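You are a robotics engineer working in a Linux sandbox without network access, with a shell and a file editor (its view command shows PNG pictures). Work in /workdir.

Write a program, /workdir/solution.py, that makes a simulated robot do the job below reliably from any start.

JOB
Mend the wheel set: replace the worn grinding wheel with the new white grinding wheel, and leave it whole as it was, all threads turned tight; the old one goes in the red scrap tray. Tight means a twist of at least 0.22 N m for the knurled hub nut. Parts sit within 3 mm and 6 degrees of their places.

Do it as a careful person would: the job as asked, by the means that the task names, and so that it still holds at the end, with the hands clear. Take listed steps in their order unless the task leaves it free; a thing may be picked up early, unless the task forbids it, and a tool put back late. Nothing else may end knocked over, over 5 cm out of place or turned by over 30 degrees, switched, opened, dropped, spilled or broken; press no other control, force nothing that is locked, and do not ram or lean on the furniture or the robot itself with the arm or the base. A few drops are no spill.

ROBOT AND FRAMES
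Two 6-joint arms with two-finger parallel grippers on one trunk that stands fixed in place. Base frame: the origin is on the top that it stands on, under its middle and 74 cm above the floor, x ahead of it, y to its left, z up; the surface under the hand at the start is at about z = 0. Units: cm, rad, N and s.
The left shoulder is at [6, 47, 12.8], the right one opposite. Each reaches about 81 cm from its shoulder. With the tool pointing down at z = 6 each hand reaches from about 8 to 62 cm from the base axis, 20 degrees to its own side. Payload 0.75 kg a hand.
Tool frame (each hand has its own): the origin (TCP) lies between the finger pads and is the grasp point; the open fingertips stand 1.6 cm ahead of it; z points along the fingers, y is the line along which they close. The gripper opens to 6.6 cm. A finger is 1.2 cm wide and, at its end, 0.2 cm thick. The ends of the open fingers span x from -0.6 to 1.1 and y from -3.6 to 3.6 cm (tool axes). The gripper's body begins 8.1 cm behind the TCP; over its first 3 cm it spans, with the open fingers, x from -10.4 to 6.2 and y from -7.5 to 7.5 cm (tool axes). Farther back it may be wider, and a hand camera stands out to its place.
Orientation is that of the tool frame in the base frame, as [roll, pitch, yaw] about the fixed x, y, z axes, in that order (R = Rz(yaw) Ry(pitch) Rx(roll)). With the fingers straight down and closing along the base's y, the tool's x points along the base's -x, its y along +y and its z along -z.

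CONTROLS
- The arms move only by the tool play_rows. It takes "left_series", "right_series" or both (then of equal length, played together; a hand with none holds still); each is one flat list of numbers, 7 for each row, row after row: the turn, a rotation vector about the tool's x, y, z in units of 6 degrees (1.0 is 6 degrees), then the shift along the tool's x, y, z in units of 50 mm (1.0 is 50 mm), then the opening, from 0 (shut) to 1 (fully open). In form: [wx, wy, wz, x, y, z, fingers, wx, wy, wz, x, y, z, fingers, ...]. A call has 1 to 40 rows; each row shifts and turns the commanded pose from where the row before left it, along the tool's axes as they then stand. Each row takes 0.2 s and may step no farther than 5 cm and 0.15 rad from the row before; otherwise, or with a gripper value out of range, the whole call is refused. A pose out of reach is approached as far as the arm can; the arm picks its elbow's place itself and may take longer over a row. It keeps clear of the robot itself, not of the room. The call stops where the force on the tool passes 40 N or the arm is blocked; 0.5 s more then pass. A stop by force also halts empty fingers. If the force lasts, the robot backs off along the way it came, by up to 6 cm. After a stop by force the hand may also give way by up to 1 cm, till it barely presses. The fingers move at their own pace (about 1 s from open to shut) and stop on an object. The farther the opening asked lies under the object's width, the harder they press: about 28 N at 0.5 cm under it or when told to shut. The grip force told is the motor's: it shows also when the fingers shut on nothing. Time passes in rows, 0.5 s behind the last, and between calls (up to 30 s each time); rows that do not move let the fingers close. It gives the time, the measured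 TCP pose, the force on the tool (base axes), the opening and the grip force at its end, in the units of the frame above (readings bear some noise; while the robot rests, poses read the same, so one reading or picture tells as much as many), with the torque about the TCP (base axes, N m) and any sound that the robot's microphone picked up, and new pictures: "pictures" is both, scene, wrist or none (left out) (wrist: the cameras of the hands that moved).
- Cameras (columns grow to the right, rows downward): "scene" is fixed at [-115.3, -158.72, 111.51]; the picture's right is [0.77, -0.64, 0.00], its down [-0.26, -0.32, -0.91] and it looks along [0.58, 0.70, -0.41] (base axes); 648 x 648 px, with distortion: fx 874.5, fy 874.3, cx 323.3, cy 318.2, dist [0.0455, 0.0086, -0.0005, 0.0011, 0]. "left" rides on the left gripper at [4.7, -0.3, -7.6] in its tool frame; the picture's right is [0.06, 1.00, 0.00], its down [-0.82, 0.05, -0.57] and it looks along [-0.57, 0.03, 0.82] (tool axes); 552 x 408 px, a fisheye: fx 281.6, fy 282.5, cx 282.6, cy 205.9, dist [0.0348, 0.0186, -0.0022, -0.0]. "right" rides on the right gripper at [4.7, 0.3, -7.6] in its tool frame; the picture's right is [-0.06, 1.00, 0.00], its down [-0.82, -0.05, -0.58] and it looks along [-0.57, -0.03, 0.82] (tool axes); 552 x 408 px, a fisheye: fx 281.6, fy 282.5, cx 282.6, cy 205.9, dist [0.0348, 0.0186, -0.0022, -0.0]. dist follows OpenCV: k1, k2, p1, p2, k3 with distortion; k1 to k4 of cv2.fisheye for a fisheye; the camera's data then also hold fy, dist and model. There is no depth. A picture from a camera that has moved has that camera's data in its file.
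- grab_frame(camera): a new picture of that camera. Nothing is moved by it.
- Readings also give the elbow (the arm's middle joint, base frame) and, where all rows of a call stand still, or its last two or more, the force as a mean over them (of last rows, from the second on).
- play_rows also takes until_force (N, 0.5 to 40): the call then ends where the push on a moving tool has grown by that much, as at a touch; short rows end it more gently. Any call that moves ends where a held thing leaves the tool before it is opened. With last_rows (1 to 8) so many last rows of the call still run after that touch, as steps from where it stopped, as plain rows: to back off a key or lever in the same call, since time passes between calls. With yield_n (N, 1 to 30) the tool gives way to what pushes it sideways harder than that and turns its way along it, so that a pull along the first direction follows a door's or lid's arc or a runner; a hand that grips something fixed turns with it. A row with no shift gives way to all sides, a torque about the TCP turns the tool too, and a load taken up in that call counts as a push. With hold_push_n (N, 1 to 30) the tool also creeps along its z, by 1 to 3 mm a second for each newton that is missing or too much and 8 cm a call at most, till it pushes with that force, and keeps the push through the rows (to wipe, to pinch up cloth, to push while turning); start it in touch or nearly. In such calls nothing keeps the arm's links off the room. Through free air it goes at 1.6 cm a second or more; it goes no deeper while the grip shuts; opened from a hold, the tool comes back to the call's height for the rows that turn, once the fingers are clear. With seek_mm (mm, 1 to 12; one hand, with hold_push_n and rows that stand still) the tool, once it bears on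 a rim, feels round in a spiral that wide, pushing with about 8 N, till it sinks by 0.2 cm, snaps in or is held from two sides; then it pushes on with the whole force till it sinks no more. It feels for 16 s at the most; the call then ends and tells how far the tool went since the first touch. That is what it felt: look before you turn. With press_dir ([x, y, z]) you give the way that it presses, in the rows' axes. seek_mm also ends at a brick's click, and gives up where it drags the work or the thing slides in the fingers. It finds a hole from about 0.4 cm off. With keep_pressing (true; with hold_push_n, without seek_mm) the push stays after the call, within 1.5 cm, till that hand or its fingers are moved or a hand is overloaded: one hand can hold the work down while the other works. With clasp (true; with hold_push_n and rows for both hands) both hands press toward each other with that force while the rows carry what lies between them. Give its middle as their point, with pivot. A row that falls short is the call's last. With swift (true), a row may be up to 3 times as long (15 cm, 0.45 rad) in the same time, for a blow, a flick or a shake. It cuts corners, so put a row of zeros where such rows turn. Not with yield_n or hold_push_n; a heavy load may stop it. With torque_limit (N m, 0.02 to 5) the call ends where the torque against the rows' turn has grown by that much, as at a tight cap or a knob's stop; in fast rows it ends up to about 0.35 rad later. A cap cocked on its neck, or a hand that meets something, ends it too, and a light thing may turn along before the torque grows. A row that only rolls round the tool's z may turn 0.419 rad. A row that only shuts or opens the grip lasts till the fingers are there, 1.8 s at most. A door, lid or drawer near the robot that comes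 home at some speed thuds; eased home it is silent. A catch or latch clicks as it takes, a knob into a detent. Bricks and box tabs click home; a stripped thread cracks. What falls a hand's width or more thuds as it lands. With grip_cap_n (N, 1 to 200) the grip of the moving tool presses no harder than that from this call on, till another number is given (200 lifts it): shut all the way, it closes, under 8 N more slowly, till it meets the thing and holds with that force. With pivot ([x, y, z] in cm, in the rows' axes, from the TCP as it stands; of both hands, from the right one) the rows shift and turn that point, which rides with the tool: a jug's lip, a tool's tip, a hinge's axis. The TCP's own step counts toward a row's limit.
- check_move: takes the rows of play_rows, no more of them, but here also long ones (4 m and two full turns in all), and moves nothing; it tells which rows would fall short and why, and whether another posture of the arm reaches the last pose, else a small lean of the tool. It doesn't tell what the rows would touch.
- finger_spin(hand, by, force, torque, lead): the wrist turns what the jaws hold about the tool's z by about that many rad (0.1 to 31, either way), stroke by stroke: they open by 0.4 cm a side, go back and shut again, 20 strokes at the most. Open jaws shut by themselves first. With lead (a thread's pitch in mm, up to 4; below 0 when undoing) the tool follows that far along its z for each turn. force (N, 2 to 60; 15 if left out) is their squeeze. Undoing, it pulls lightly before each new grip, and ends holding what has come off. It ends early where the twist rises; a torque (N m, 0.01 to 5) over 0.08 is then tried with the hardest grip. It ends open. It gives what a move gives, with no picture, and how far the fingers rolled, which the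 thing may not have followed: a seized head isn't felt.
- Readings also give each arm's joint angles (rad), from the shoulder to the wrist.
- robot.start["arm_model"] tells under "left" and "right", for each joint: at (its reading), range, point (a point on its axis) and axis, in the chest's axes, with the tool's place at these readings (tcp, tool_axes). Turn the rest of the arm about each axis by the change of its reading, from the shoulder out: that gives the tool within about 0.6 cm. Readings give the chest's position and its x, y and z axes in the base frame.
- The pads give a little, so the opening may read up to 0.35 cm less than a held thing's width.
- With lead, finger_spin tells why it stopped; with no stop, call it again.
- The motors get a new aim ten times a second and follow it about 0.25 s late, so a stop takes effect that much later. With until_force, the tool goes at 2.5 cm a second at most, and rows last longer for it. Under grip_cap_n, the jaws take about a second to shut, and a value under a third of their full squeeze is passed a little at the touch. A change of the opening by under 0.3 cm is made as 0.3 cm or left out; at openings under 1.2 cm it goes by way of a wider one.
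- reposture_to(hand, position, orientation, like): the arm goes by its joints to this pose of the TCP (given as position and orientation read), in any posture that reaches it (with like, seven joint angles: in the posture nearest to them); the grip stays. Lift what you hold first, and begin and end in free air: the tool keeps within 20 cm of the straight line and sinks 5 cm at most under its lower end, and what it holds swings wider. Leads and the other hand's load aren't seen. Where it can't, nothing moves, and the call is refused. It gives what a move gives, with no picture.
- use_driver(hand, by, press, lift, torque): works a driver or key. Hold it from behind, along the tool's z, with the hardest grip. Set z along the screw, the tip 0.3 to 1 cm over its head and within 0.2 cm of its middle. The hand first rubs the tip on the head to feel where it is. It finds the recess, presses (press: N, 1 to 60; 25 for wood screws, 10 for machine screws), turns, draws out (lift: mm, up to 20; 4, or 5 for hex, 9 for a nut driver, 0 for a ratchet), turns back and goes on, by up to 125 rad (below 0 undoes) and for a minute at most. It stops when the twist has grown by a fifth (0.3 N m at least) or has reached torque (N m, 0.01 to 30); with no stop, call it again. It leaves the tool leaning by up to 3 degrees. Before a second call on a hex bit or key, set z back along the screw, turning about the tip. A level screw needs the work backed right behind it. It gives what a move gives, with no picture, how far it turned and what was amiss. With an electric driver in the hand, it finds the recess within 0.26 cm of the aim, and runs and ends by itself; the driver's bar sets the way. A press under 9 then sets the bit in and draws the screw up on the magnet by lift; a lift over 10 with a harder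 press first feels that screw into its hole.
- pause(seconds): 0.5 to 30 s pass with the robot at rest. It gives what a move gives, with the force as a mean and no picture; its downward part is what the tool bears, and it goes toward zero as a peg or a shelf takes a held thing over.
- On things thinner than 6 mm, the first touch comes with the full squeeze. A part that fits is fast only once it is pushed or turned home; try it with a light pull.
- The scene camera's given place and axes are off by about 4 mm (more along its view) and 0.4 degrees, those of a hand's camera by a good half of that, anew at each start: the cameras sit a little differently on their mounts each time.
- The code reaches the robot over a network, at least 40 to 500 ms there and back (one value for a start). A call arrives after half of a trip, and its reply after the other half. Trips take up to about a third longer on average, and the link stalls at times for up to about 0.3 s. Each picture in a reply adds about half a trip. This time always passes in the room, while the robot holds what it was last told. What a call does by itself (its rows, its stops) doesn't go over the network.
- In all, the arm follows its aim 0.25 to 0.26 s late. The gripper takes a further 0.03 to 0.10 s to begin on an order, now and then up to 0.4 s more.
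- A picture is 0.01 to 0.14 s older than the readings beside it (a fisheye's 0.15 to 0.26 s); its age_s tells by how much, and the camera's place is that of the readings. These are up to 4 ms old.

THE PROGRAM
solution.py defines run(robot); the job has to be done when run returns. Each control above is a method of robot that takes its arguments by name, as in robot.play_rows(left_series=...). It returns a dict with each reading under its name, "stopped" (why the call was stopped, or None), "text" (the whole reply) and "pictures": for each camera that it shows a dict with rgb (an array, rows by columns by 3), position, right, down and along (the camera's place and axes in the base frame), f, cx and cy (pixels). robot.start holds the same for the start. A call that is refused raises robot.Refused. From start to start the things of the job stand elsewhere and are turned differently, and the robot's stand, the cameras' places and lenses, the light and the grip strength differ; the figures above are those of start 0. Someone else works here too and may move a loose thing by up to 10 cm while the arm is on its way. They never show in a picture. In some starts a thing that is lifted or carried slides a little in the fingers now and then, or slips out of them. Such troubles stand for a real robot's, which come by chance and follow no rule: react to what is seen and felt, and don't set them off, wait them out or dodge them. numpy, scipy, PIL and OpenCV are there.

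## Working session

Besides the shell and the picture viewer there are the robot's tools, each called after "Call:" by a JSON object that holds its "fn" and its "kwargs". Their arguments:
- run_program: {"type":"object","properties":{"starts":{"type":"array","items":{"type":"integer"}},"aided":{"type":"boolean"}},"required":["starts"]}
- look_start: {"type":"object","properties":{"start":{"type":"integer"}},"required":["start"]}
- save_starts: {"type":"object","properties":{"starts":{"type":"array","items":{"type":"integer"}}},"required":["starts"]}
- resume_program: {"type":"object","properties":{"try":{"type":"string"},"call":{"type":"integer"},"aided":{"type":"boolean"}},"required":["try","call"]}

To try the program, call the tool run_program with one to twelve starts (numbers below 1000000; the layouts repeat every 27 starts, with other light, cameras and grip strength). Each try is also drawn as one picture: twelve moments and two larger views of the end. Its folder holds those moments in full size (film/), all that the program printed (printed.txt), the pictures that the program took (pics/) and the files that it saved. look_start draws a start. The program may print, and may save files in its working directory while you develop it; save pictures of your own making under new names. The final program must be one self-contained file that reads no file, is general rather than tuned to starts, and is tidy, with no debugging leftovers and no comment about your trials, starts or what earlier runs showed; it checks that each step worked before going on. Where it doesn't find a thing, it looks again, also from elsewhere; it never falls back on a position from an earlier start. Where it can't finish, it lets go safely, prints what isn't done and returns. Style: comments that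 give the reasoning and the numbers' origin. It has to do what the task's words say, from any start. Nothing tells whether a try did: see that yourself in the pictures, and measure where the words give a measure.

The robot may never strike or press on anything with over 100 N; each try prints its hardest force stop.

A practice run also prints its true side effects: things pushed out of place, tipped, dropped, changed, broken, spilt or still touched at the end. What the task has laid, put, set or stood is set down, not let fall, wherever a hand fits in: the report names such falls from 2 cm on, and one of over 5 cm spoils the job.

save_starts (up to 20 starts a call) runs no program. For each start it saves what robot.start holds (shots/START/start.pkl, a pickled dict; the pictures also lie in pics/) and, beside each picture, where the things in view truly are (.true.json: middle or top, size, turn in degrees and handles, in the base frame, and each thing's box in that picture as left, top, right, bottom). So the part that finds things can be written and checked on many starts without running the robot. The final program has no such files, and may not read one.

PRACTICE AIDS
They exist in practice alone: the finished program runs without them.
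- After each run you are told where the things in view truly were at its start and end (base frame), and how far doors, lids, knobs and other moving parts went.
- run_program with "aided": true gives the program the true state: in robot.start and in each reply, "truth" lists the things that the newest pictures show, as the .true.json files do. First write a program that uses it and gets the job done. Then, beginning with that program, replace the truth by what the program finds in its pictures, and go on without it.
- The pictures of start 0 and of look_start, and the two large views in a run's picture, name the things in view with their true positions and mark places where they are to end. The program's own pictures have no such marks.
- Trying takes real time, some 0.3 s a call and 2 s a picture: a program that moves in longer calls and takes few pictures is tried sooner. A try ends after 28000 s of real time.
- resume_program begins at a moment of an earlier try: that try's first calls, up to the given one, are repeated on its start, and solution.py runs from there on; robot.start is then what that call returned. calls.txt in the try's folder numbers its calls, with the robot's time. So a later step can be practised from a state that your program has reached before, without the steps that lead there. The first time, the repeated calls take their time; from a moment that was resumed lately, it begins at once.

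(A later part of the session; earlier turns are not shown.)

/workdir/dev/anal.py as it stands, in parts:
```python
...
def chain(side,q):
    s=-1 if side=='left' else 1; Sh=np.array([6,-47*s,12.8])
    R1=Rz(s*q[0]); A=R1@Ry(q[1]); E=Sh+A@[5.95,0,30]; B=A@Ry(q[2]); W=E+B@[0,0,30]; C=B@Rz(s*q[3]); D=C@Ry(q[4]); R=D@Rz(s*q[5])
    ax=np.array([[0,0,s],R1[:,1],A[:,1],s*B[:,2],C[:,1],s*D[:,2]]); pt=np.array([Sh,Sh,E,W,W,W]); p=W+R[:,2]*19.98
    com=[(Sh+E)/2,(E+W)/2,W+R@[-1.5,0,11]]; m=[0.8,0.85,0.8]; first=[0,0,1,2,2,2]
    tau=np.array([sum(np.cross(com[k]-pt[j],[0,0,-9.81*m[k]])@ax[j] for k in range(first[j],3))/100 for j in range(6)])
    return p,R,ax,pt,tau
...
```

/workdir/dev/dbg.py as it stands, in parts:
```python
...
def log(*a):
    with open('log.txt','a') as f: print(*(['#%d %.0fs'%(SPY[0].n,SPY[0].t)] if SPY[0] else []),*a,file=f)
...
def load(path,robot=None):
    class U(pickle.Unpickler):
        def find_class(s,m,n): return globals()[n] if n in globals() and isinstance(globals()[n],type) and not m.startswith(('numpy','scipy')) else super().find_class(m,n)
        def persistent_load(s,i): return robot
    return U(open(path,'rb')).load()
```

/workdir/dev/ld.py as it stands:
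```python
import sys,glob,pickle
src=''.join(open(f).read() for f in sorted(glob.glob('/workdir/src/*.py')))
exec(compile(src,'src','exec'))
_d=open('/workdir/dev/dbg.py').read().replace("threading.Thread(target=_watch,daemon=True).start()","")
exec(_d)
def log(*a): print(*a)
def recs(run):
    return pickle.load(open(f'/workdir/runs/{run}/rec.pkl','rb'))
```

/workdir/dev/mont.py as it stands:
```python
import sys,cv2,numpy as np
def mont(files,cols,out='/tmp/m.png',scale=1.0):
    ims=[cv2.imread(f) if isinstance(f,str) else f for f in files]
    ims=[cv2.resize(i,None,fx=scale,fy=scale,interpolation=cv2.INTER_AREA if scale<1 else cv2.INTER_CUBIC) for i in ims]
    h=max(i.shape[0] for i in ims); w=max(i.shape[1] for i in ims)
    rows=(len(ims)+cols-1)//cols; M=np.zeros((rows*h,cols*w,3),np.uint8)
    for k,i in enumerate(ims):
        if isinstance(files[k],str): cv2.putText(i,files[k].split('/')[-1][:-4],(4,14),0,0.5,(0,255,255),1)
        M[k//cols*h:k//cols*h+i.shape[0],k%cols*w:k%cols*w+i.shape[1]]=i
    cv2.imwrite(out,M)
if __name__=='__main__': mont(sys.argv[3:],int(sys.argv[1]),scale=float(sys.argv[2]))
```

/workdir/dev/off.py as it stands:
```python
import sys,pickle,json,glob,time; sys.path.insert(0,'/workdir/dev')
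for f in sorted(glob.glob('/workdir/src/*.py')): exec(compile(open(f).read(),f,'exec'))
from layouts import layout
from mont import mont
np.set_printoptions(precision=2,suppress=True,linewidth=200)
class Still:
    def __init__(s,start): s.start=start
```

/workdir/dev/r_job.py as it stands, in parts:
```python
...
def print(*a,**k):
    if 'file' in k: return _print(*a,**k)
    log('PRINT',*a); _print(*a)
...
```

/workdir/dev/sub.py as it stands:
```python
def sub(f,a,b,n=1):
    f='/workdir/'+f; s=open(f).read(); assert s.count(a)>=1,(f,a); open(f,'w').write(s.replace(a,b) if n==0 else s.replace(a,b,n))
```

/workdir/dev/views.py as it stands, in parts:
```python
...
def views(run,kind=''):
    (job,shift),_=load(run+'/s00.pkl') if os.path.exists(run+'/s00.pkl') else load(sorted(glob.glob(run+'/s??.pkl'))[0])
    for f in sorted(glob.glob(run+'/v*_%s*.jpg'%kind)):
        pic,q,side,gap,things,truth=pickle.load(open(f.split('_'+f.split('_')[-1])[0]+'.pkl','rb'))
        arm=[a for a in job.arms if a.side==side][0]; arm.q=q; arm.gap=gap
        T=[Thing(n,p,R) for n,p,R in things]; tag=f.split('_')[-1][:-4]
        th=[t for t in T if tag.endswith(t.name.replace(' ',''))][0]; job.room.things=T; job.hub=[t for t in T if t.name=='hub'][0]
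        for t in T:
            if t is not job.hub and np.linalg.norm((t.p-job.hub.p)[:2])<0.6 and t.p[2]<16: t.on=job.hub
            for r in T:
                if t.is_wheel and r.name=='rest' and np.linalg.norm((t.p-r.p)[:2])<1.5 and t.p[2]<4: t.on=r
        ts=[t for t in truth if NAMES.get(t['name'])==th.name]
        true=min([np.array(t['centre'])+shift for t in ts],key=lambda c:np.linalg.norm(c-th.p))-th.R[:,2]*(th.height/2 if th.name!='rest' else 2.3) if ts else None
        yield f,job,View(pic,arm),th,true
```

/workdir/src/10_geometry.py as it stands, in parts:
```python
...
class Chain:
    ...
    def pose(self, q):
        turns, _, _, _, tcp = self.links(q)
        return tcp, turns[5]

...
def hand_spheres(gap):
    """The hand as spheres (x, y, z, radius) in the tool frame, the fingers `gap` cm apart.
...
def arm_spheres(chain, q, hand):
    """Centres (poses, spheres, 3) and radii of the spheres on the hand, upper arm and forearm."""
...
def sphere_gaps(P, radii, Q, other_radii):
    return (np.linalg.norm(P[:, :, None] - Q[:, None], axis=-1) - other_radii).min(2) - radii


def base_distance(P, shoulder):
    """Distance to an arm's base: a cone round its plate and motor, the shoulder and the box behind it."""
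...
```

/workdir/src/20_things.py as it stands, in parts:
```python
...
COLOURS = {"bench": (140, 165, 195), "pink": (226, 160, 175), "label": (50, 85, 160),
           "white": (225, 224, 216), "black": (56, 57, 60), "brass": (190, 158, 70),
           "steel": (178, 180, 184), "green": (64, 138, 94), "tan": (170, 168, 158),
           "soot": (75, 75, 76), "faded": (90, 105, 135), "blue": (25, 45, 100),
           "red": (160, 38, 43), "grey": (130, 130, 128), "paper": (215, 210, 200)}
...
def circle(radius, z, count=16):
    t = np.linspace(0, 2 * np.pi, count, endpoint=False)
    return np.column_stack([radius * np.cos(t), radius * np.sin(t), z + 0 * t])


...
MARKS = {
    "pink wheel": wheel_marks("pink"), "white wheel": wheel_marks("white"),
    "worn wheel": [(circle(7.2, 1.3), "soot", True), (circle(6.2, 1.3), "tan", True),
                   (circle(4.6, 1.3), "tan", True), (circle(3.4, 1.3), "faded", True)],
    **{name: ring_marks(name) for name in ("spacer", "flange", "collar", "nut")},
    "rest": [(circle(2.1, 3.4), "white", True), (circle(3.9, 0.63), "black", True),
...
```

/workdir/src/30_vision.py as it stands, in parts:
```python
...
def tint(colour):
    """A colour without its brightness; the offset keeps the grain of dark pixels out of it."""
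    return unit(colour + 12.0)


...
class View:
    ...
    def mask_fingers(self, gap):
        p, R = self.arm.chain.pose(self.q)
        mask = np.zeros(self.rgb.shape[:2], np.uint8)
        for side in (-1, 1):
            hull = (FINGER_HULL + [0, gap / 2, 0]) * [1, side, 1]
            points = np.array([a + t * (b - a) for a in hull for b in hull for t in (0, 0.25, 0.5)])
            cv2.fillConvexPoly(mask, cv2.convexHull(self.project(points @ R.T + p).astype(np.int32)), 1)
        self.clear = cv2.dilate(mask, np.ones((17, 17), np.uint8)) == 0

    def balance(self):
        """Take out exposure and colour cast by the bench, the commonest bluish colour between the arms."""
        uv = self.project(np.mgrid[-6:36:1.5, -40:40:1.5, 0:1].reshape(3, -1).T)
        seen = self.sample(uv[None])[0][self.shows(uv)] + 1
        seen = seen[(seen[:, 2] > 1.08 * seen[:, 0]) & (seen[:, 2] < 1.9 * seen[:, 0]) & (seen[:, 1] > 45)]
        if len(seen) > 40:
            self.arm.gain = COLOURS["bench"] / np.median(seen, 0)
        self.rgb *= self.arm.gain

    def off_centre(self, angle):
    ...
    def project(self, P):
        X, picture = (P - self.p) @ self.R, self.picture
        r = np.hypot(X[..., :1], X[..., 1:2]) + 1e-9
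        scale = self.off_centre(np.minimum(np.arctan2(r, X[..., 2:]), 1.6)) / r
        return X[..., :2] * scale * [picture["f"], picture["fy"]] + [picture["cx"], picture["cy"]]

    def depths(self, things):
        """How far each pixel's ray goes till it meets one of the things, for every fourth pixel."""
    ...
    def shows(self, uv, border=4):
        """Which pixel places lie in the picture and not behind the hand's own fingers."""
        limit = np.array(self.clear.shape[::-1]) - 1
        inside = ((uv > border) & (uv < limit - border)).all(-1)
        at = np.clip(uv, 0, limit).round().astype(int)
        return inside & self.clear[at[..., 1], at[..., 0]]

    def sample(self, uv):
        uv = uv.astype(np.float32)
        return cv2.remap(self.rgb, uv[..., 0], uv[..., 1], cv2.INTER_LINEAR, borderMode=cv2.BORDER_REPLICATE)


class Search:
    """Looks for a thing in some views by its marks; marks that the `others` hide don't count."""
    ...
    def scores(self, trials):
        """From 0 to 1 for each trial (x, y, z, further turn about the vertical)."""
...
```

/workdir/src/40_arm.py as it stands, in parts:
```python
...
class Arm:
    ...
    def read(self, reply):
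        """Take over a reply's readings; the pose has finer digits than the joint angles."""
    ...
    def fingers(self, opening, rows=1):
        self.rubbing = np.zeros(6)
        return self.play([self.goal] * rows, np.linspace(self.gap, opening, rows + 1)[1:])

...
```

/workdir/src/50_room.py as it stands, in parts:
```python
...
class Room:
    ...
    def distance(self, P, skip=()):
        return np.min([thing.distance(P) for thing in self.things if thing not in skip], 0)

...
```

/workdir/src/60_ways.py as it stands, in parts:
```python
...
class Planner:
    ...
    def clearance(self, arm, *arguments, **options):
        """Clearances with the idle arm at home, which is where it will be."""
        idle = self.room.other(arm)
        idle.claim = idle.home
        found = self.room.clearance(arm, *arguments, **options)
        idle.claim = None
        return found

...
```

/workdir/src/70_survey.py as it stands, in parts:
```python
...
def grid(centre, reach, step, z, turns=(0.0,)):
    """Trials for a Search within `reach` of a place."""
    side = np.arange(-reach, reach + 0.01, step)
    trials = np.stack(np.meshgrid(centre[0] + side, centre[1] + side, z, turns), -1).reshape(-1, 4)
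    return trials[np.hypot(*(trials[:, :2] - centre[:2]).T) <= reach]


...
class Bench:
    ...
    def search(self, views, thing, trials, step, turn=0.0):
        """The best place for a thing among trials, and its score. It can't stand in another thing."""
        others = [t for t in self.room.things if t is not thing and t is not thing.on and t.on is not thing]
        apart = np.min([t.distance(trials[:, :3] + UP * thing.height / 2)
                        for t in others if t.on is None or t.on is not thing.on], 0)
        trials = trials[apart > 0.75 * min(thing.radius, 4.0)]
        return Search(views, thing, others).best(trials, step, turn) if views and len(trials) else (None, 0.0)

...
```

```bash
cd /workdir; cat > /tmp/e.py <<'EOF'
exec(open('/workdir/dev/sub.py').read())
sub('src/30_vision.py','''        self.clear = cv2.dilate(mask, np.ones((17, 17), np.uint8)) == 0

    def balance(self):
        """Take out exposure and colour cast by the bench, the commonest bluish colour between the arms."""
        uv = self.project(np.mgrid[-6:36:1.5, -40:40:1.5, 0:1].reshape(3, -1).T)
        seen = self.sample(uv[None])[0][self.shows(uv)] + 1
        seen = seen[(seen[:, 2] > 1.08 * seen[:, 0]) & (seen[:, 2] < 1.9 * seen[:, 0]) & (seen[:, 1] > 45)]
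''','''        self.clear = cv2.dilate(mask, np.ones((17, 17), np.uint8)) == 0
        self.black = self.rgb[(mask > 0) & (self.rgb.max(2) < 70)].mean(0)

    def balance(self):
        """Take out exposure and colour cast by the bench: that is most of what lies between the
        arms and is somewhat bluer than the black fingers."""
        uv = self.project(np.mgrid[-6:36:1.5, -40:40:1.5, 0:1].reshape(3, -1).T)
        seen = self.sample(uv[None])[0][self.shows(uv)] + 1
        bluer = seen[:, 2] / seen[:, 0] * self.black[0] / self.black[2]
        seen = seen[(bluer > 1.06) & (bluer < 1.7) & (seen[:, 1] > 45)]
''')
EOF
python3 /tmp/e.py; for d in runs/031_start*; do echo "$d: $(grep ' search ' $d/log.txt | sed 's/.* search //; s/ [0-9]* \[.*\]//; s/ wheel//; s/ [0-9]* None//' | awk '{printf "%s%s ", substr($1,1,2), substr($2,2)}')"; done
```

```text
runs/031_start0: pi.66 le.9 tr.84 wh.87 re.87 re.86 re.54 nu.96 co.99 fl.83 re.86 pi.89 sp.96 tr.97 wo.87 wh.67 wh.83 sp.96 sp.77 pi.91 pi.83 fl.84 fl.93 co.99 co.9 nu.96 nu.97 
runs/031_start1: pi.78 le.92 tr.85 wh.79 re.9 re.85 re.57 nu.95 co.99 fl.91 re.86 pi.89 sp.96 tr.95 wo.88 wh.82 wh.88 sp.96 sp.77 pi.87 pi.85 fl.91 fl.96 co.99 co.9 nu.96 nu.99 
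runs/031_start10: pi.77 le.91 tr.81 wh.86 re.87 re.85 re.5 nu.95 co.99 fl.89 re.86 pi.9 sp.96 tr.95 wo.84 wh.8 wh.84 sp.95 sp.76 pi.85 pi.82 fl.93 fl.97 co.98 co.92 nu.94 nu.98 
runs/031_start15: pi.67 le.93 tr.9 wh.89 re.89 re.87 re.64 nu.95 co.99 fl.93 re.85 pi.85 sp.96 tr.96 wo.91 wh.79 wh.84 sp.96 sp.77 pi.89 pi.84 fl.93 fl.96 co.99 co.9 nu.96 nu.99 
runs/031_start19: pi.78 le.94 tr.82 wh.87 re.88 re.81 re.5 nu.89 co.98 fl.92 re.75 pi.89 sp.9 tr.92 wo.9 wh.67 wh.87 sp.89 sp.89 sp.89 sp.88 sp.89 sp.71 pi.9 pi.87 fl.91 fl.95 co.86 co.89 nu.93 nu.94 
runs/031_start2: pi.78 le.91 tr.82 wh.86 re.88 re.86 re.49 nu.95 co.99 fl.92 re.86 pi.8 sp.96 tr.96 wo.9 wh.73 wh.42 wh.0 wh.0 wh.0 wh.0 wh.0 wh.0 wh.0 wh.0 wh.87 wh.0 wh.0 wh.86 wh.82 wh.81 sp.94 sp.77 pi.89 pi.79 fl.88 fl.91 co.99 co.88 nu.95 nu.96 
runs/031_start26: pi.68 le.92 tr.86 wh.85 re.86 re.86 re.51 nu.96 co.99 fl.93 re.85 pi.81 sp.96 tr.97 wo.87 wh.82 wh.82 sp.96 sp.75 pi.88 pi.82 fl.94 fl.93 fl.92 co.94 co.93 nu.95 nu.98 
runs/031_start3: pi.75 le.92 tr.87 wh.83 re.87 re.85 re.48 nu.95 co.95 fl.93 re.82 pi.78 sp.95 tr.97 wo.9 wh.83 wh.81 sp.94 sp.75 pi.42 pi.43 pi.0 pi.0 pi.0 pi.0 pi.0 pi.0 pi.0 pi.0 pi.0 pi.0 pi.82 pi.82 pi.78 pi.8 fl.93 fl.95 co.97 co.84 nu.95 nu.99 
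runs/031_start4: pi.73 le.92 tr.85 wh.86 re.84 re.85 re.48 nu.94 co.98 fl.93 re.83 pi.82 sp.93 tr.96 wo.92 wh.81 wh.83 sp.93 sp.69 pi.82 pi.82 fl.92 fl.94 co.99 co.9 nu.94 nu.98 
runs/031_start5: pi.65 
runs/031_start7: pi.77 le.89 tr.79 wh.85 re.87 re.84 re.52 nu.94 co.9 fl.93 re.85 pi.87 sp.94 tr.9 tr.81 tr.93 tr.89 tr.74 wo.91 wh.77 wh.85 sp.94 sp.73 pi.77 pi.81 fl.91 fl.9 co.83 co.86 nu.94 nu.98 
runs/031_start8: pi.7 le.93 tr.85 wh.9 re.87 re.87 re.49 nu.96 co.99 fl.89 re.86 pi.88 sp.95 tr.97 wo.94 wh.43 wh.42 wh.0 wh.0 wh.0 wh.0 wh.0 wh.0 wh.0 wh.0 wh.88 wh.0 wh.0 wh.88 wh.43 wh.43 wh.0 wh.0 wh.0 wh.0 wh.0 wh.0 wh.0 wh.0 wh.88 wh.0 wh.0 wh.87 wh.84 wh.87 sp.94 sp.77 pi.88 pi.85 fl.92 fl.98 co.97 co.85 nu.96 nu.99 
```

```bash
cd /workdir; grep -A12 "PICK worn" runs/031_start10/log.txt | cut -c1-210; grep -A14 "LOWER worn" runs/031_start10/log.txt | cut -c1-210;  grep -B4 -A14 "LOWER worn" runs/031_start15/log.txt | cut -c1-210; grep  "tray" runs/031_start7/log.txt | cut -c1-210
```

```text
#203 410s PICK worn wheel right bearing 322 roll 0 clear 0.9 [0.79 0.36 1.63 1.25 1.52 2.66]
#206 416s    check_move  ['every row is in reach']
#209 422s   ease right True z 8.09 lag [-0.09 -0.07  0.  ] gap 2.8 
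#210 426s   ease right True z 7.83 lag [ 0.06 -0.01  0.11] gap 2.8 
#212 429s   ease right True z 8.99 lag [0.11 0.12 0.07] gap 1.26 true [0.  0.1 8.8] tilt 2
#213 431s   ease right True z 11.36 lag [0.1  0.06 0.1 ] gap 1.26 true [ 0.   0.  11.5] tilt 2
#214 434s   ease right True z 14.99 lag [ 0.06 -0.01 -0.12] gap 1.26 true [ 0.   0.  15.1] tilt 2
#215 437s   ease right True z 19.23 lag [0.1  0.07 0.27] gap 1.26 true [ 0.   0.  19.3] tilt 2
#216 437s    check_move  ['every row is in reach']
#221 448s   grip [-0.08  0.69  5.82] [ -1.5  -57.27   0.83] worn wheel [ 15.73 -21.62  13.51] err [ 0.02 -0.07  0.08] tilt 28.4/28 true [15.9, -21.1, 14.0] slack [-0.06 -0.06  0.01]
#221 448s   search tray 1 [ 14.51 -21.89  -0.    -0.04] 0.95
#221 448s   refind True tray [ 15.09 -21.54  -0.  ] err [ 0.04 -0.47 -0.  ] tilt 0.0/0 true [15.5, -20.8, 1.5]
#221 448s LOWER worn wheel [ 15.09 -21.54   0.4 ] bearing 322 clear 2.5 [ 0.33 -0.08  2.05  0.73  1.67  2.42]
#221 448s LOWER worn wheel [ 15.09 -21.54   0.4 ] bearing 322 clear 2.5 [ 0.33 -0.08  2.05  0.73  1.67  2.42]
#223 452s       TRUTH worn grinding wheel [ 15.9 -21.6   5.7] -> [ 16.  -21.6   4.4] 28
#223 453s   ease right True z 7.29 lag [ 0.09 -0.08  0.02] gap 1.26 true [  3.  -24.1   4.4] tilt 28
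#224 453s       TRUTH worn grinding wheel [ 16.  -21.6   4.4] -> [ 16.4 -22.1   3.1] 17
#225 456s       TRUTH worn grinding wheel [ 16.4 -22.1   3.1] -> [ 17.7 -23.2   2.6] 13
#225 456s       TRUTH red scrap tray [ 15.5 -20.8   1.5] -> [ 15.9 -21.1   1.5] 0
#226 461s       TRUTH worn grinding wheel [ 17.7 -23.2   2.6] -> [ 17.4 -23.    2.3] 10
#228 465s   search worn wheel 1 [ 17.14 -24.09   0.4    0.  ] 0.84
#228 465s   refind True worn wheel [ 17.14 -24.09   0.4 ] err [ 0.19 -0.82 -1.25] tilt 0.0/10 true [17.4, -23.0, 2.3]
#228 465s saved s08
#228 465s PICK white wheel left bearing 15 roll 180 clear 0.8 [ 0.72 -0.03  2.27  0.89  1.74  2.28]
#233 474s   search white wheel 1 [-0.77 20.69  3.4   0.  ] 0.8
#233 474s   refind True white wheel [-0.47 20.77  3.4 ] err [-0.02 -0.06 -0.05] tilt 0.0/0 true [0.0, 21.1, 4.1]
#234 474s    check_move  ['every row is in reach']
#236 480s   ease left True z 6.13 lag [ 0.09 -0.04 -0.  ] gap 6.55 
#213 325s    check_move  ['every row is in reach']
#218 333s   grip [-0.14 -0.51  5.76] [ 1.08 57.28  0.47] worn wheel [  6.03 -22.58  13.74] err [0.11 0.08 0.41] tilt 27.8/28 true [5.2, -22.4, 13.9] slack [-0.06  0.01  0.09]
#218 333s   search tray 1 [  4.99 -22.25  -0.     0.03] 0.96
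#218 333s   refind True tray [  5.44 -22.32  -0.  ] err [ 0.04 -0.17 -0.  ] tilt 0.0/0 true [4.9, -22.1, 1.5]
#218 333s LOWER worn wheel [  5.44 -22.32   0.4 ] bearing 315 clear 2.5 [ 0.36 -0.52  2.45  0.78  1.63 -0.54]
#220 336s       TRUTH worn grinding wheel [  5.1 -22.4   5.2] -> [  5.  -22.3   4.3] 26
#220 337s   ease right True z 7.20 lag [0.09 0.08 0.08] gap 1.29 true [ -8.  -24.8   4.3] tilt 26
#221 337s       TRUTH worn grinding wheel [  5.  -22.3   4.3] -> [  5.4 -22.9   2.9] 15
#222 339s       TRUTH worn grinding wheel [  5.4 -22.9   2.9] -> [  7.6 -23.6   2.4] 11
#222 339s       TRUTH red scrap tray [  4.9 -22.1   1.5] -> [  7.4 -22.8   1.5] 0
#223 343s       TRUTH worn grinding wheel [  7.6 -23.6   2.4] -> [  7.3 -23.3   1.1] 0
#225 346s   search worn wheel 1 [  8.01 -23.51   0.4    0.  ] 0.91
#225 346s   refind True worn wheel [  8.01 -23.51   0.4 ] err [ 0.2  -0.16 -0.05] tilt 0.0/0 true [7.3, -23.3, 1.1]
#225 346s saved s08
#225 346s PICK white wheel left bearing 30 roll 180 clear 0.6 [ 0.61 -0.14  2.39  1.06  1.67  2.36]
#230 353s   search white wheel 1 [ 0.97 17.53  3.4   0.  ] 0.79
#230 353s   refind True white wheel [ 1.05 17.48  3.4 ] err [-0.05 -0.07 -0.05] tilt 0.0/0 true [0.6, 17.6, 4.1]
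#231 353s    check_move  ['every row is in reach']
#233 357s   ease left True z 6.12 lag [ 0.11 -0.11 -0.02] gap 6.55 
#50 86s   search tray 12 [ 17.86 -24.76   0.     3.07] 0.79
#217 368s   search tray 1 [ 18.21 -25.65  -0.     0.01] 0.9
#217 368s   refind True tray [ 19.09 -25.29  -0.  ] err [ 0.69 -1.14 -0.  ] tilt 0.0/0 true [18.2, -24.3, 1.5]
#226 381s   search tray 1 [ 17.34 -26.01  -0.     0.03] 0.81
#226 381s   refind True tray [ 17.31 -25.5   -0.  ] err [-1.09 -1.35 -0.  ] tilt 0.0/0 true [18.2, -24.3, 1.5]
#236 398s   search tray 1 [ 18.38 -25.85  -0.    -0.01] 0.93
#236 398s   refind True tray [ 19.06 -25.59  -0.  ] err [ 0.65 -1.45 -0.  ] tilt 0.0/0 true [18.2, -24.3, 1.5]
#246 414s   search tray 1 [ 18.12 -25.84  -0.     0.  ] 0.89
#246 414s   refind True tray [ 17.39 -25.1   -0.  ] err [-1.01 -0.95 -0.  ] tilt 0.0/0 true [18.2, -24.3, 1.5]
#246 414s PRINT Trying again, since the tray does not stay in its place.
#255 429s   search tray 1 [ 17.58 -24.22  -0.     0.11] 0.74
#255 429s   refind True tray [ 17.39 -25.1   -0.  ] err [-1.02 -0.96 -0.  ] tilt 0.0/0 true [18.2, -24.3, 1.5]
```

```bash
cd /workdir; grep -h "PICK white\|refind.*white" runs/031_start8/log.txt | cut -c1-150; ls runs/031_start8/*refindwhite* runs/031_start3/*refindpink* ; python3 dev/mont.py 3 1 $(ls runs/031_start8/*refindwhite* | sed -n '1p;3p;5p') $(ls runs/031_start3/*refindpink* | sed -n '2p') $(ls runs/031_start0/*refindwhite* | sed -n '1p') $(ls runs/031_start19/*refindwhite* | sed -n '1p')
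```

```text
#229 413s PICK white wheel left bearing 38 roll 180 clear 2.3 [ 0.52 -0.15  2.41  1.1   1.63  2.38]
#234 420s   refind False white wheel [ 3.94 16.34  3.4 ] err [-0.02 -0.03 -0.05] tilt 0.0/0 true [3.8, 16.4, 4.1]
#242 431s   refind True white wheel [ 3.93 16.34  3.4 ] err [-0.03 -0.02 -0.05] tilt 0.0/0 true [3.8, 16.4, 4.1]
#242 431s PICK white wheel left bearing 38 roll 180 clear 2.0 [ 0.52 -0.15  2.41 -2.04 -1.63 -0.76]
#248 443s   refind False white wheel [ 3.93 16.34  3.4 ] err [-0.03 -0.02 -0.05] tilt 0.0/0 true [3.8, 16.4, 4.1]
#257 457s   refind True white wheel [ 3.93 16.33  3.4 ] err [-0.03 -0.04 -0.05] tilt 0.0/0 true [3.8, 16.4, 4.1]
#257 457s PICK white wheel left bearing 38 roll 0 clear 1.7 [ 0.52 -0.15  2.41  1.1   1.63 -0.76]
#262 466s   refind True white wheel [ 4.01 16.35  3.4 ] err [ 0.05 -0.02 -0.05] tilt 0.0/0 true [3.8, 16.4, 4.1]
#289 522s   refind True white wheel [18.19  7.5   6.9 ] err [ 0.02  0.03 -0.05] tilt 0.0/0 true [18.0, 7.5, 7.6]
runs/031_start3/v09_refindpinkwheel.jpg
runs/031_start3/v21_refindpinkwheel.jpg
runs/031_start3/v22_refindpinkwheel.jpg
runs/031_start3/v23_refindpinkwheel.jpg
runs/031_start3/v24_refindpinkwheel.jpg
runs/031_start3/v26_refindpinkwheel.jpg
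runs/031_start8/v15_refindwhitewheel.jpg
runs/031_start8/v16_refindwhitewheel.jpg
runs/031_start8/v17_refindwhitewheel.jpg
runs/031_start8/v18_refindwhitewheel.jpg
runs/031_start8/v19_refindwhitewheel.jpg
runs/031_start8/v20_refindwhitewheel.jpg
runs/031_start8/v21_refindwhitewheel.jpg
runs/031_start8/v23_refindwhitewheel.jpg
```

View /tmp/m.png

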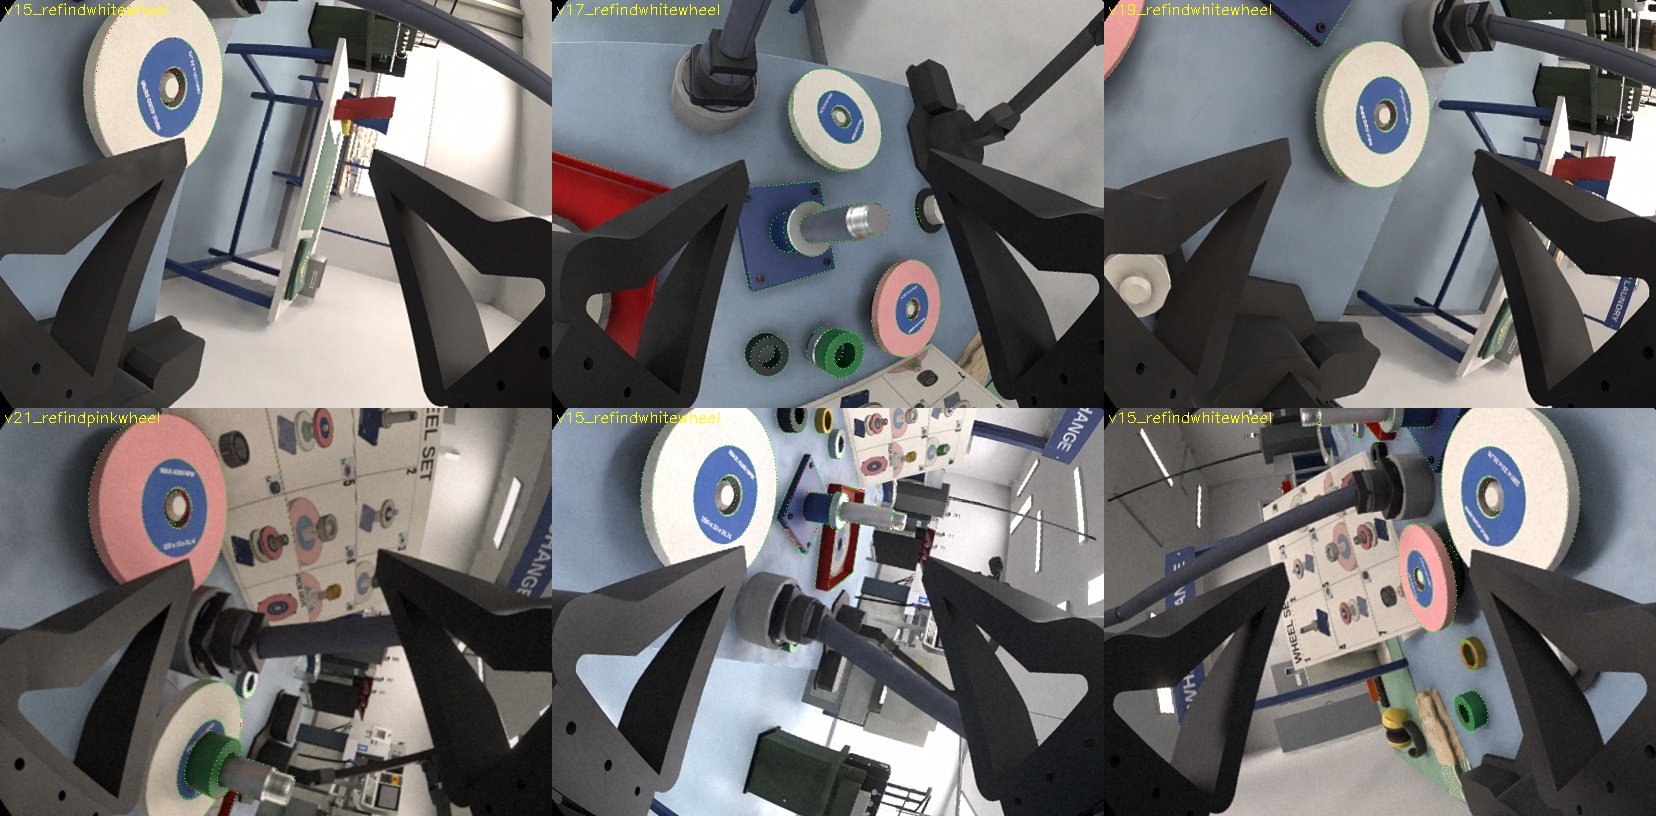

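```bash
cd /workdir; sed -i "s#(job,shift),_=load(run+'/s00.pkl') if os.path.exists(run+'/s00.pkl') else load(sorted(glob.glob(run+'/s??.pkl'))\[0\])#(job,shift),_=load(sorted(glob.glob(run+'/s??.pkl'))[0])#" dev/views.py; cat > /tmp/t.py <<'EOF'
exec(open('/workdir/dev/views.py').read())
for run in ('031_start8','031_start3','031_start0','031_start19'):
  for kind in ('refindwhite','refindpink'):
    for f,job,v,th,true in views('/workdir/runs/'+run,kind):
        S=Search([v],th,job.room.things); M=S.marks; sc=[]
        for m in M: S.marks=[m]; sc.append(S.scores(np.r_[th.p,0])[0])
        uv=v.project(th.p+circle(6,1.3)); col=np.median(v.sample(uv[None])[0][v.shows(uv)],0)
        uv=v.project(th.p+circle(3.5,1.3)); lab=np.median(v.sample(uv[None])[0][v.shows(uv)],0)
        print(f[-40:],np.array(sc),'gain',v.arm.gain,'col',col.round(),lab.round())
EOF
export OMP_NUM_THREADS=1 OPENBLAS_NUM_THREADS=1; python3 /tmp/t.py
```

```text
runs/031_start8/v15_refindwhitewheel.jpg [0.96 0.97 0.74 0.7 ] gain [1.   1.09 1.2 ] col [242. 247. 249.] [ 87. 118. 194.]
runs/031_start8/v16_refindwhitewheel.jpg [0.95 0.95 0.65 0.85] gain [1.06 1.15 1.25] col [267. 274. 273.] [ 94. 130. 211.]
runs/031_start8/v17_refindwhitewheel.jpg [0.96 0.97 0.79 0.93] gain [1.33 1.38 1.45] col [280. 281. 279.] [ 84. 121. 206.]
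runs/031_start8/v18_refindwhitewheel.jpg [0.98 0.98 0.75 0.55] gain [1.06 1.15 1.25] col [236. 240. 242.] [ 85. 116. 187.]
runs/031_start8/v19_refindwhitewheel.jpg [0.96 0.96 0.64 0.82] gain [1.17 1.27 1.38] col [268. 274. 273.] [ 95. 131. 212.]
runs/031_start8/v20_refindwhitewheel.jpg [0.97 0.97 0.76 0.91] gain [1.27 1.32 1.39] col [280. 282. 280.] [ 85. 123. 209.]
runs/031_start8/v21_refindwhitewheel.jpg [0.83 0.82 0.79 0.75] gain [0.91 1.02 1.14] col [230. 243. 248.] [ 82. 115. 193.]
runs/031_start8/v23_refindwhitewheel.jpg [0.96 0.97 0.83 0.95] gain [1.21 1.27 1.33] col [285. 288. 284.] [ 83. 119. 201.]
/runs/031_start8/v09_refindpinkwheel.jpg [0.98 0.98 0.65 0.95] gain [1.31 1.36 1.42] col [287. 209. 218.] [ 90. 126. 210.]
/runs/031_start8/v27_refindpinkwheel.jpg [0.97 0.98 0.78 0.76] gain [1.03 1.16 1.3 ] col [249. 190. 209.] [ 86. 125. 208.]
/runs/031_start8/v29_refindpinkwheel.jpg [0.98 0.98 0.71 0.87] gain [1.4  1.45 1.52] col [291. 210. 220.] [ 85. 122. 202.]
runs/031_start3/v15_refindwhitewheel.jpg [0.91 0.93 0.68 0.73] gain [1.27 1.39 1.54] col [281. 288. 289.] [ 94. 131. 219.]
runs/031_start3/v17_refindwhitewheel.jpg [0.93 0.95 0.72 0.9 ] gain [1.58 1.6  1.73] col [299. 301. 297.] [ 95. 134. 207.]
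/runs/031_start3/v09_refindpinkwheel.jpg [0.97 0.96 0.51 0.82] gain [1.43 1.45 1.55] col [308. 222. 233.] [107. 135. 223.]
/runs/031_start3/v21_refindpinkwheel.jpg [0.94 0.93 0.58 0.59] gain [1.55 1.65 1.89] col [323. 229. 256.] [110. 149. 256.]
/runs/031_start3/v22_refindpinkwheel.jpg [0.97 0.96 0.65 0.79] gain [1.42 1.56 1.74] col [300. 223. 236.] [101. 142. 237.]
/runs/031_start3/v23_refindpinkwheel.jpg [0.99 0.99 0.64 0.8 ] gain [1.3  1.32 1.43] col [274. 197. 210.] [ 93. 121. 204.]
/runs/031_start3/v24_refindpinkwheel.jpg [0.98 0.97 0.73 0.44] gain [1.42 1.56 1.74] col [292. 212. 228.] [ 93. 134. 233.]
/runs/031_start3/v26_refindpinkwheel.jpg [0.96 0.97 0.69 0.83] gain [1.43 1.46 1.56] col [302. 221. 230.] [ 94. 128. 211.]
runs/031_start0/v15_refindwhitewheel.jpg [0.76 0.74 0.76 0.72] gain [1.   1.09 1.14] col [255. 272. 279.] [ 92. 131. 214.]
runs/031_start0/v17_refindwhitewheel.jpg [0.93 0.94 0.79 0.95] gain [1.14 1.15 1.17] col [278. 283. 285.] [ 92. 126. 203.]
/runs/031_start0/v09_refindpinkwheel.jpg [0.97 0.98 0.71 0.95] gain [1.2  1.21 1.23] col [270. 202. 215.] [ 86. 120. 204.]
/runs/031_start0/v21_refindpinkwheel.jpg [0.98 0.97 0.77 0.7 ] gain [1.02 1.13 1.2 ] col [237. 181. 200.] [ 84. 119. 201.]
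/runs/031_start0/v23_refindpinkwheel.jpg [0.96 0.97 0.7  0.87] gain [1.13 1.14 1.16] col [271. 210. 223.] [ 93. 125. 203.]
uns/031_start19/v15_refindwhitewheel.jpg [0.7  0.7  0.46 0.46] gain [1.43 1.55 1.66] col [356. 365. 366.] [120. 171. 282.]
uns/031_start19/v17_refindwhitewheel.jpg [0.97 0.98 0.79 0.92] gain [1.31 1.29 1.3 ] col [277. 278. 275.] [ 84. 121. 198.]
runs/031_start19/v09_refindpinkwheel.jpg [0.97 0.99 0.71 0.94] gain [1.18 1.16 1.17] col [276. 199. 210.] [ 83. 118. 199.]
runs/031_start19/v27_refindpinkwheel.jpg [1.   1.   0.75 0.79] gain [1.22 1.31 1.4 ] col [254. 185. 197.] [ 85. 118. 198.]
runs/031_start19/v29_refindpinkwheel.jpg [0.99 0.99 0.79 0.86] gain [1.26 1.24 1.25] col [270. 196. 208.] [ 82. 117. 190.]
```

```bash
cd /workdir; cat > /tmp/t.py <<'EOF'
exec(open('/workdir/dev/views.py').read())
import collections
C=collections.defaultdict(list)
for run in sorted(glob.glob('/workdir/runs/031_start*')):
  if not glob.glob(run+'/s??.pkl'): continue
  for f,job,v,th,true in views(run,''):
    things=job.room.things; D=v.depths(things)
    for t in things:
        if t.name not in MARKS or np.linalg.norm(t.p-v.p)>50: continue
        for pts,col,wanted in MARKS[t.name]:
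            if not wanted: continue
            P=t.p+pts@t.R.T; uv=v.project(P); sh=v.shows(uv); u,w=(uv*sh[:,None]).round().astype(int).T
            sh&=np.linalg.norm(P-v.p,axis=-1)<D[w//4,u//4]+1.0
            if sh.sum()>=8: C[col,t.name].append(np.median(v.sample(uv[None])[0][sh],0))
    if 'refind' in f and th.is_wheel and th.p[2]<4 and th.p[2]>3:
        for _ in [0]:
            tr=grid(th.p,13,1.5,th.p[2]); print(f[-38:],job.search([v],th,tr,1.5))
for (col,n),a in sorted(C.items()):
    a=np.array(a); m=np.median(a,0); br=np.log((a.mean(1)+20)/(m.mean()+20)); tt=np.linalg.norm(tint(a)-tint(m),axis=1); e=np.array(COLOURS[col],float)
    print(col,n,len(a),'now',e,'median',m.round(),'bright',np.percentile(br,[2,10,90,98]),'tint',np.percentile(tt,[50,90,98]).round(3),'spread',round(0.065+0.33*np.linalg.norm(tint(e)-tint(0*e)),3))
EOF
export OMP_NUM_THREADS=1 OPENBLAS_NUM_THREADS=1; python3 /tmp/t.py
```

```text
uns/031_start0/v09_refindpinkwheel.jpg (array([19.58, 28.78,  3.4 ,  0.  ]), np.float64(0.885920630005007))
ns/031_start0/v15_refindwhitewheel.jpg (array([ 6.53, 18.45,  3.4 ,  0.  ]), np.float64(0.75620565886457))
uns/031_start0/v21_refindpinkwheel.jpg (array([19.56, 28.63,  3.4 ,  0.  ]), np.float64(0.9025126392474976))
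uns/031_start1/v09_refindpinkwheel.jpg (array([ 11.41, -28.52,   3.4 ,   0.  ]), np.float64(0.8920277822523435))
ns/031_start1/v15_refindwhitewheel.jpg (array([ 30.25, -16.46,   3.4 ,   0.  ]), np.float64(0.8346530855109948))
uns/031_start1/v21_refindpinkwheel.jpg (array([ 11.41, -28.63,   3.4 ,   0.  ]), np.float64(0.8693554169246205))
ns/031_start10/v09_refindpinkwheel.jpg (array([27.51, 18.62,  3.4 ,  0.  ]), np.float64(0.8941897201644701))
s/031_start10/v15_refindwhitewheel.jpg (array([-0.72, 20.8 ,  3.4 ,  0.  ]), np.float64(0.7984140077068359))
ns/031_start10/v21_refindpinkwheel.jpg (array([27.41, 18.58,  3.4 ,  0.  ]), np.float64(0.8726291816107786))
ns/031_start15/v09_refindpinkwheel.jpg (array([28.58, 18.68,  3.4 ,  0.  ]), np.float64(0.8441505769710144))
s/031_start15/v15_refindwhitewheel.jpg (array([ 0.92, 17.48,  3.4 ,  0.  ]), np.float64(0.7875380769383161))
ns/031_start15/v21_refindpinkwheel.jpg (array([28.44, 19.01,  3.4 ,  0.  ]), np.float64(0.8923600522824731))
ns/031_start19/v09_refindpinkwheel.jpg (array([ -2.84, -13.78,   3.4 ,   0.  ]), np.float64(0.8945484685263951))
s/031_start19/v15_refindwhitewheel.jpg (array([ 15.53, -15.43,   3.4 ,   0.  ]), np.float64(0.6362564019060428))
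ns/031_start19/v27_refindpinkwheel.jpg (array([ -2.94, -13.55,   3.4 ,   0.  ]), np.float64(0.899721888900389))
uns/031_start2/v09_refindpinkwheel.jpg (array([33.49, 23.72,  3.4 ,  0.  ]), np.float64(0.7989137735837066))
ns/031_start2/v15_refindwhitewheel.jpg (array([ 4.26, 20.22,  3.4 ,  0.  ]), np.float64(0.768788104950275))
ns/031_start2/v16_refindwhitewheel.jpg (array([ 4.66, 20.4 ,  3.4 ,  0.  ]), np.float64(0.8758325435879241))
ns/031_start2/v17_refindwhitewheel.jpg (array([ 4.47, 20.3 ,  3.4 ,  0.  ]), np.float64(0.8620948161350176))
ns/031_start2/v18_refindwhitewheel.jpg (array([ 4.46, 20.24,  3.4 ,  0.  ]), np.float64(0.8150703713184068))
uns/031_start2/v24_refindpinkwheel.jpg (array([33.52, 23.81,  3.4 ,  0.  ]), np.float64(0.880847379249879))
ns/031_start26/v09_refindpinkwheel.jpg (array([28.61, 18.68,  3.4 ,  0.  ]), np.float64(0.8207720757330187))
s/031_start26/v15_refindwhitewheel.jpg (array([ 0.86, 20.89,  3.4 ,  0.  ]), np.float64(0.8220009503266624))
ns/031_start26/v21_refindpinkwheel.jpg (array([28.62, 18.64,  3.4 ,  0.  ]), np.float64(0.8739242076734594))
uns/031_start3/v09_refindpinkwheel.jpg (array([ -2.49, -13.53,   3.4 ,   0.  ]), np.float64(0.7828645107332334))
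ns/031_start3/v15_refindwhitewheel.jpg (array([ 26.02, -11.61,   3.4 ,   0.  ]), np.float64(0.8378898027748728))
uns/031_start3/v21_refindpinkwheel.jpg (array([ -2.49, -13.43,   3.4 ,   0.  ]), np.float64(0.7845582527751274))
uns/031_start3/v22_refindpinkwheel.jpg (array([ -2.44, -13.54,   3.4 ,   0.  ]), np.float64(0.8327557102863287))
uns/031_start3/v23_refindpinkwheel.jpg (array([ -2.41, -13.57,   3.4 ,   0.  ]), np.float64(0.8442405830163053))
uns/031_start3/v24_refindpinkwheel.jpg (array([ -2.59, -13.36,   3.4 ,   0.  ]), np.float64(0.8059188130306153))
uns/031_start4/v09_refindpinkwheel.jpg (array([28.17, 18.64,  3.4 ,  0.  ]), np.float64(0.8195609916615586))
ns/031_start4/v15_refindwhitewheel.jpg (array([ 6.83, 20.4 ,  3.4 ,  0.  ]), np.float64(0.8087519728266989))
uns/031_start4/v21_refindpinkwheel.jpg (array([28.22, 18.57,  3.4 ,  0.  ]), np.float64(0.810322569519925))
uns/031_start7/v09_refindpinkwheel.jpg (array([33.37, 23.89,  3.4 ,  0.  ]), np.float64(0.8672995837205644))
ns/031_start7/v23_refindwhitewheel.jpg (array([ 0.22, 22.95,  3.4 ,  0.  ]), np.float64(0.7859034208740147))
uns/031_start7/v29_refindpinkwheel.jpg (array([33.3 , 23.98,  3.4 ,  0.  ]), np.float64(0.7994377500159673))
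uns/031_start8/v09_refindpinkwheel.jpg (array([33.09, 23.65,  3.4 ,  0.  ]), np.float64(0.8826616318724302))
ns/031_start8/v15_refindwhitewheel.jpg (array([ 3.88, 16.28,  3.4 ,  0.  ]), np.float64(0.819750824088467))
ns/031_start8/v16_refindwhitewheel.jpg (array([ 3.87, 16.19,  3.4 ,  0.  ]), np.float64(0.8528649942549075))
ns/031_start8/v17_refindwhitewheel.jpg (array([ 3.93, 16.34,  3.4 ,  0.  ]), np.float64(0.9006329491644308))
ns/031_start8/v18_refindwhitewheel.jpg (array([ 3.81, 16.41,  3.4 ,  0.  ]), np.float64(0.8333440694189707))
ns/031_start8/v19_refindwhitewheel.jpg (array([ 3.81, 16.21,  3.4 ,  0.  ]), np.float64(0.8541559665094259))
ns/031_start8/v20_refindwhitewheel.jpg (array([ 3.97, 16.27,  3.4 ,  0.  ]), np.float64(0.8968019783839093))
ns/031_start8/v21_refindwhitewheel.jpg (array([ 3.82, 16.17,  3.4 ,  0.  ]), np.float64(0.8295152948191064))
uns/031_start8/v27_refindpinkwheel.jpg (array([33.02, 23.61,  3.4 ,  0.  ]), np.float64(0.8993752394649823))
black nut 325 now [56. 57. 60.] median [72. 75. 81.] bright [-0.47 -0.26  0.27  0.4 ] tint [0.01 0.02 0.03] spread 0.073
black rest 88 now [56. 57. 60.] median [50. 51. 55.] bright [-0.32 -0.19  0.14  0.5 ] tint [0.01 0.02 0.02] spread 0.073
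brass collar 269 now [190. 158.  70.] median [194. 170.  85.] bright [-0.51 -0.29  0.39  0.66] tint [0.04 0.15 0.29] spread 0.171
faded worn wheel 32 now [ 90. 105. 135.] median [117. 135. 169.] bright [-0.1  -0.1   0.16  0.18] tint [0.01 0.02 0.02] spread 0.115
green spacer 180 now [ 64. 138.  94.] median [ 70. 140.  96.] bright [-0.36 -0.23  0.23  0.37] tint [0.02 0.05 0.12] spread 0.153
label pink wheel 163 now [ 50.  85. 160.] median [ 85. 120. 203.] bright [-0.51 -0.4   0.16  0.25] tint [0.01 0.04 0.07] spread 0.194
label white wheel 97 now [ 50.  85. 160.] median [ 85. 120. 199.] bright [-0.49 -0.32  0.08  0.13] tint [0.01 0.04 0.1 ] spread 0.194
pink pink wheel 290 now [226. 160. 175.] median [271. 202. 214.] bright [-0.33 -0.21  0.14  0.2 ] tint [0.01 0.03 0.05] spread 0.111
red tray 98 now [160.  38.  43.] median [127.  20.  23.] bright [-0.34 -0.27  0.2   0.33] tint [0.04 0.16 0.25] spread 0.244
soot worn wheel 35 now [75. 75. 76.] median [ 93.  96. 100.] bright [-0.12 -0.09  0.25  0.39] tint [0.01 0.02 0.03] spread 0.067
steel flange 240 now [178. 180. 184.] median [187. 194. 205.] bright [-0.78 -0.39  0.43  0.5 ] tint [0.01 0.02 0.07] spread 0.069
tan worn wheel 73 now [170. 168. 158.] median [173. 176. 174.] bright [-0.08 -0.07  0.15  0.17] tint [0.01 0.02 0.02] spread 0.075
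white rest 103 now [225. 224. 216.] median [227. 232. 230.] bright [-0.24 -0.12  0.09  0.12] tint [0.01 0.01 0.03] spread 0.071
white white wheel 194 now [225. 224. 216.] median [267. 271. 270.] bright [-0.31 -0.14  0.08  0.12] tint [0.01 0.02 0.03] spread 0.071
```

```bash
cd /workdir; sed -n '32,42p' runs/031_start3/calls.txt | cut -c1-330; grep "#3[5-9] " runs/031_start3/log.txt | cut -c1-400; cat > /tmp/t.py <<'EOF'
exec(open('/workdir/dev/ld.py').read())
R=recs('031_start3')
(job,shift),_=load('/workdir/runs/031_start3/s02.pkl')
arm=job.arms[1]; room=job.room
rs=[r for r in R if r['side']=='right' and 33<=r['n']<=40]
for r in rs: print(r['n'],r['call'][0],r['q'],r['goal'],r['stopped'],r['F'],r['stack'][-4:], arm.chain.pose(r['q'])[0])
i=[k for k,r in enumerate(rs) if r['stopped']][0]
a,b=rs[i-1]['q'],rs[i]['goal']; qs=np.linspace(a,b,21)
print('err',arm.chain.error)
print(room.clearance(arm,qs,6.6,floor=3.0)); print((rs[i]['q']-a)/(b-a)); print(room.clearance(arm,rs[i]['q'],6.6,floor=3.0))
P,rad=arm_spheres(arm.chain,rs[i]['q'],hand_spheres(6.6))
for t in room.things[:2]:
    d=t.distance(P[0])-rad; print(t.name,d.min(),d.argmin(),P[0][d.argmin()])
d=base_distance(P[0],arm.chain.shoulder)-rad; print('base',d[:37].min(),d[:37].argmin())
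print(sphere_gaps(P[:,:37],rad[:37],P[:,37:45],rad[37:45]).min())
EOF
export OMP_NUM_THREADS=1 OPENBLAS_NUM_THREADS=1; python3 /tmp/t.py
```

```text
32 50.6 s reposture_to
33 53.8 s reposture_to
34 55.4 s reposture_to
35 56.5 s play_rows
36 56.6 s grab_frame
37 59.2 s reposture_to
38 60.6 s reposture_to
39 62.2 s reposture_to
40 64.7 s reposture_to
41 65.8 s play_rows
42 65.9 s grab_frame
#38 61s    reposture_to stopped (right hand): the force on the tool passed its limit at 45 N (the readings are from after the stop) (hand on the robot's body); the commanded pose is now the measured one ['stops so far: 1, the hardest at 45 N']
#39 62s    reposture_to  ['stops so far: 1, the hardest at 45 N']
33 reposture_to [ 1.07  0.14  1.34 -2.01 -1.51 -1.35] [ 1.07  0.14  1.34 -2.01 -1.51 -1.35] None [-5.3, -8.2, -5.1] ['survey', 'look_at', 'travel', 'swing'] [10.05 -1.79 35.96]
34 reposture_to [ 1.15  0.36  1.13 -2.65 -1.62 -1.99] [ 1.15  0.36  1.12 -2.66 -1.63 -1.99] None [-5.0, -10.9, -6.0] ['survey', 'look_at', 'travel', 'swing'] [16.44 -0.81 23.51]
35 play_rows [ 1.15  0.36  1.12 -2.65 -1.62 -1.99] [ 1.15  0.36  1.12 -2.66 -1.63 -1.99] None [-0.7, -1.7, -2.3] ['look', 'rest', 'play', 'send'] [16.48 -0.84 23.53]
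37 reposture_to [ 1.57  0.13  0.83 -2.72 -1.1  -1.86] [ 1.57  0.13  0.82 -2.73 -1.11 -1.86] None [1.5, 1.2, -2.7] ['survey', 'look_at', 'travel', 'swing'] [-1.43  3.92 50.55]
38 reposture_to [ 1.73  0.05  0.72 -2.81 -0.88 -1.75] [ 2.   -0.1   0.53 -2.81 -0.59 -1.72] stopped (right hand): the force on the tool passed its limit at 45 N (the readings are from after the stop) (hand on the robot's body); the commanded pose is now the measured one [-0.2, -0.1, 1.8] ['survey', 'look_at', 'travel', 'swing'] [-6.63 -0.98 62.98]
39 reposture_to [ 1.48 -0.09  1.12 -2.33 -0.26 -1.62] [ 1.48 -0.09  1.12 -2.32 -0.25 -1.63] None [3.2, 10.1, 7.3] ['survey', 'look_at', 'travel', 'swing'] [ 6.42  0.52 65.35]
40 reposture_to [ 2.17 -0.26  2.15 -1.13  1.18 -1.  ] [ 2.17 -0.27  2.14 -1.13  1.18 -1.01] None [-3.6, 7.6, 0.8] ['survey', 'look_at', 'travel', 'swing'] [  1.94 -11.57  24.13]
err [ 0.    0.   -0.   -0.   -0.01  0.03 -0.12  0.01 -0.23  0.01 -0.   -0.07  0.02  0.24  0.   -0.01  0.  ]
[2.5 2.5 2.5 2.5 2.5 2.5 2.5 2.5 2.5 2.5 2.5 2.5 2.5 2.5 2.5 2.5 2.5 2.5 2.5 2.5 2.5]
[0.37 0.35 0.37 1.02 0.44 0.81]
[2.5]
mast foot 40.23908387004546 37 [  5.81 -46.72  18.55]
mast 4.892734749422532 0 [-7.51 -0.24 59.46]
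base 50.94646998724865 25
14.35549464611059
```

```bash
cd /workdir; python3 dev/mont.py 3 0.85 shots/0/pics/000_scene.png shots/3/pics/000_scene.png shots/7/pics/000_scene.png shots/21/pics/000_scene.png shots/12/pics/000_scene.png shots/25/pics/000_scene.png
```

```text
(no output)
```

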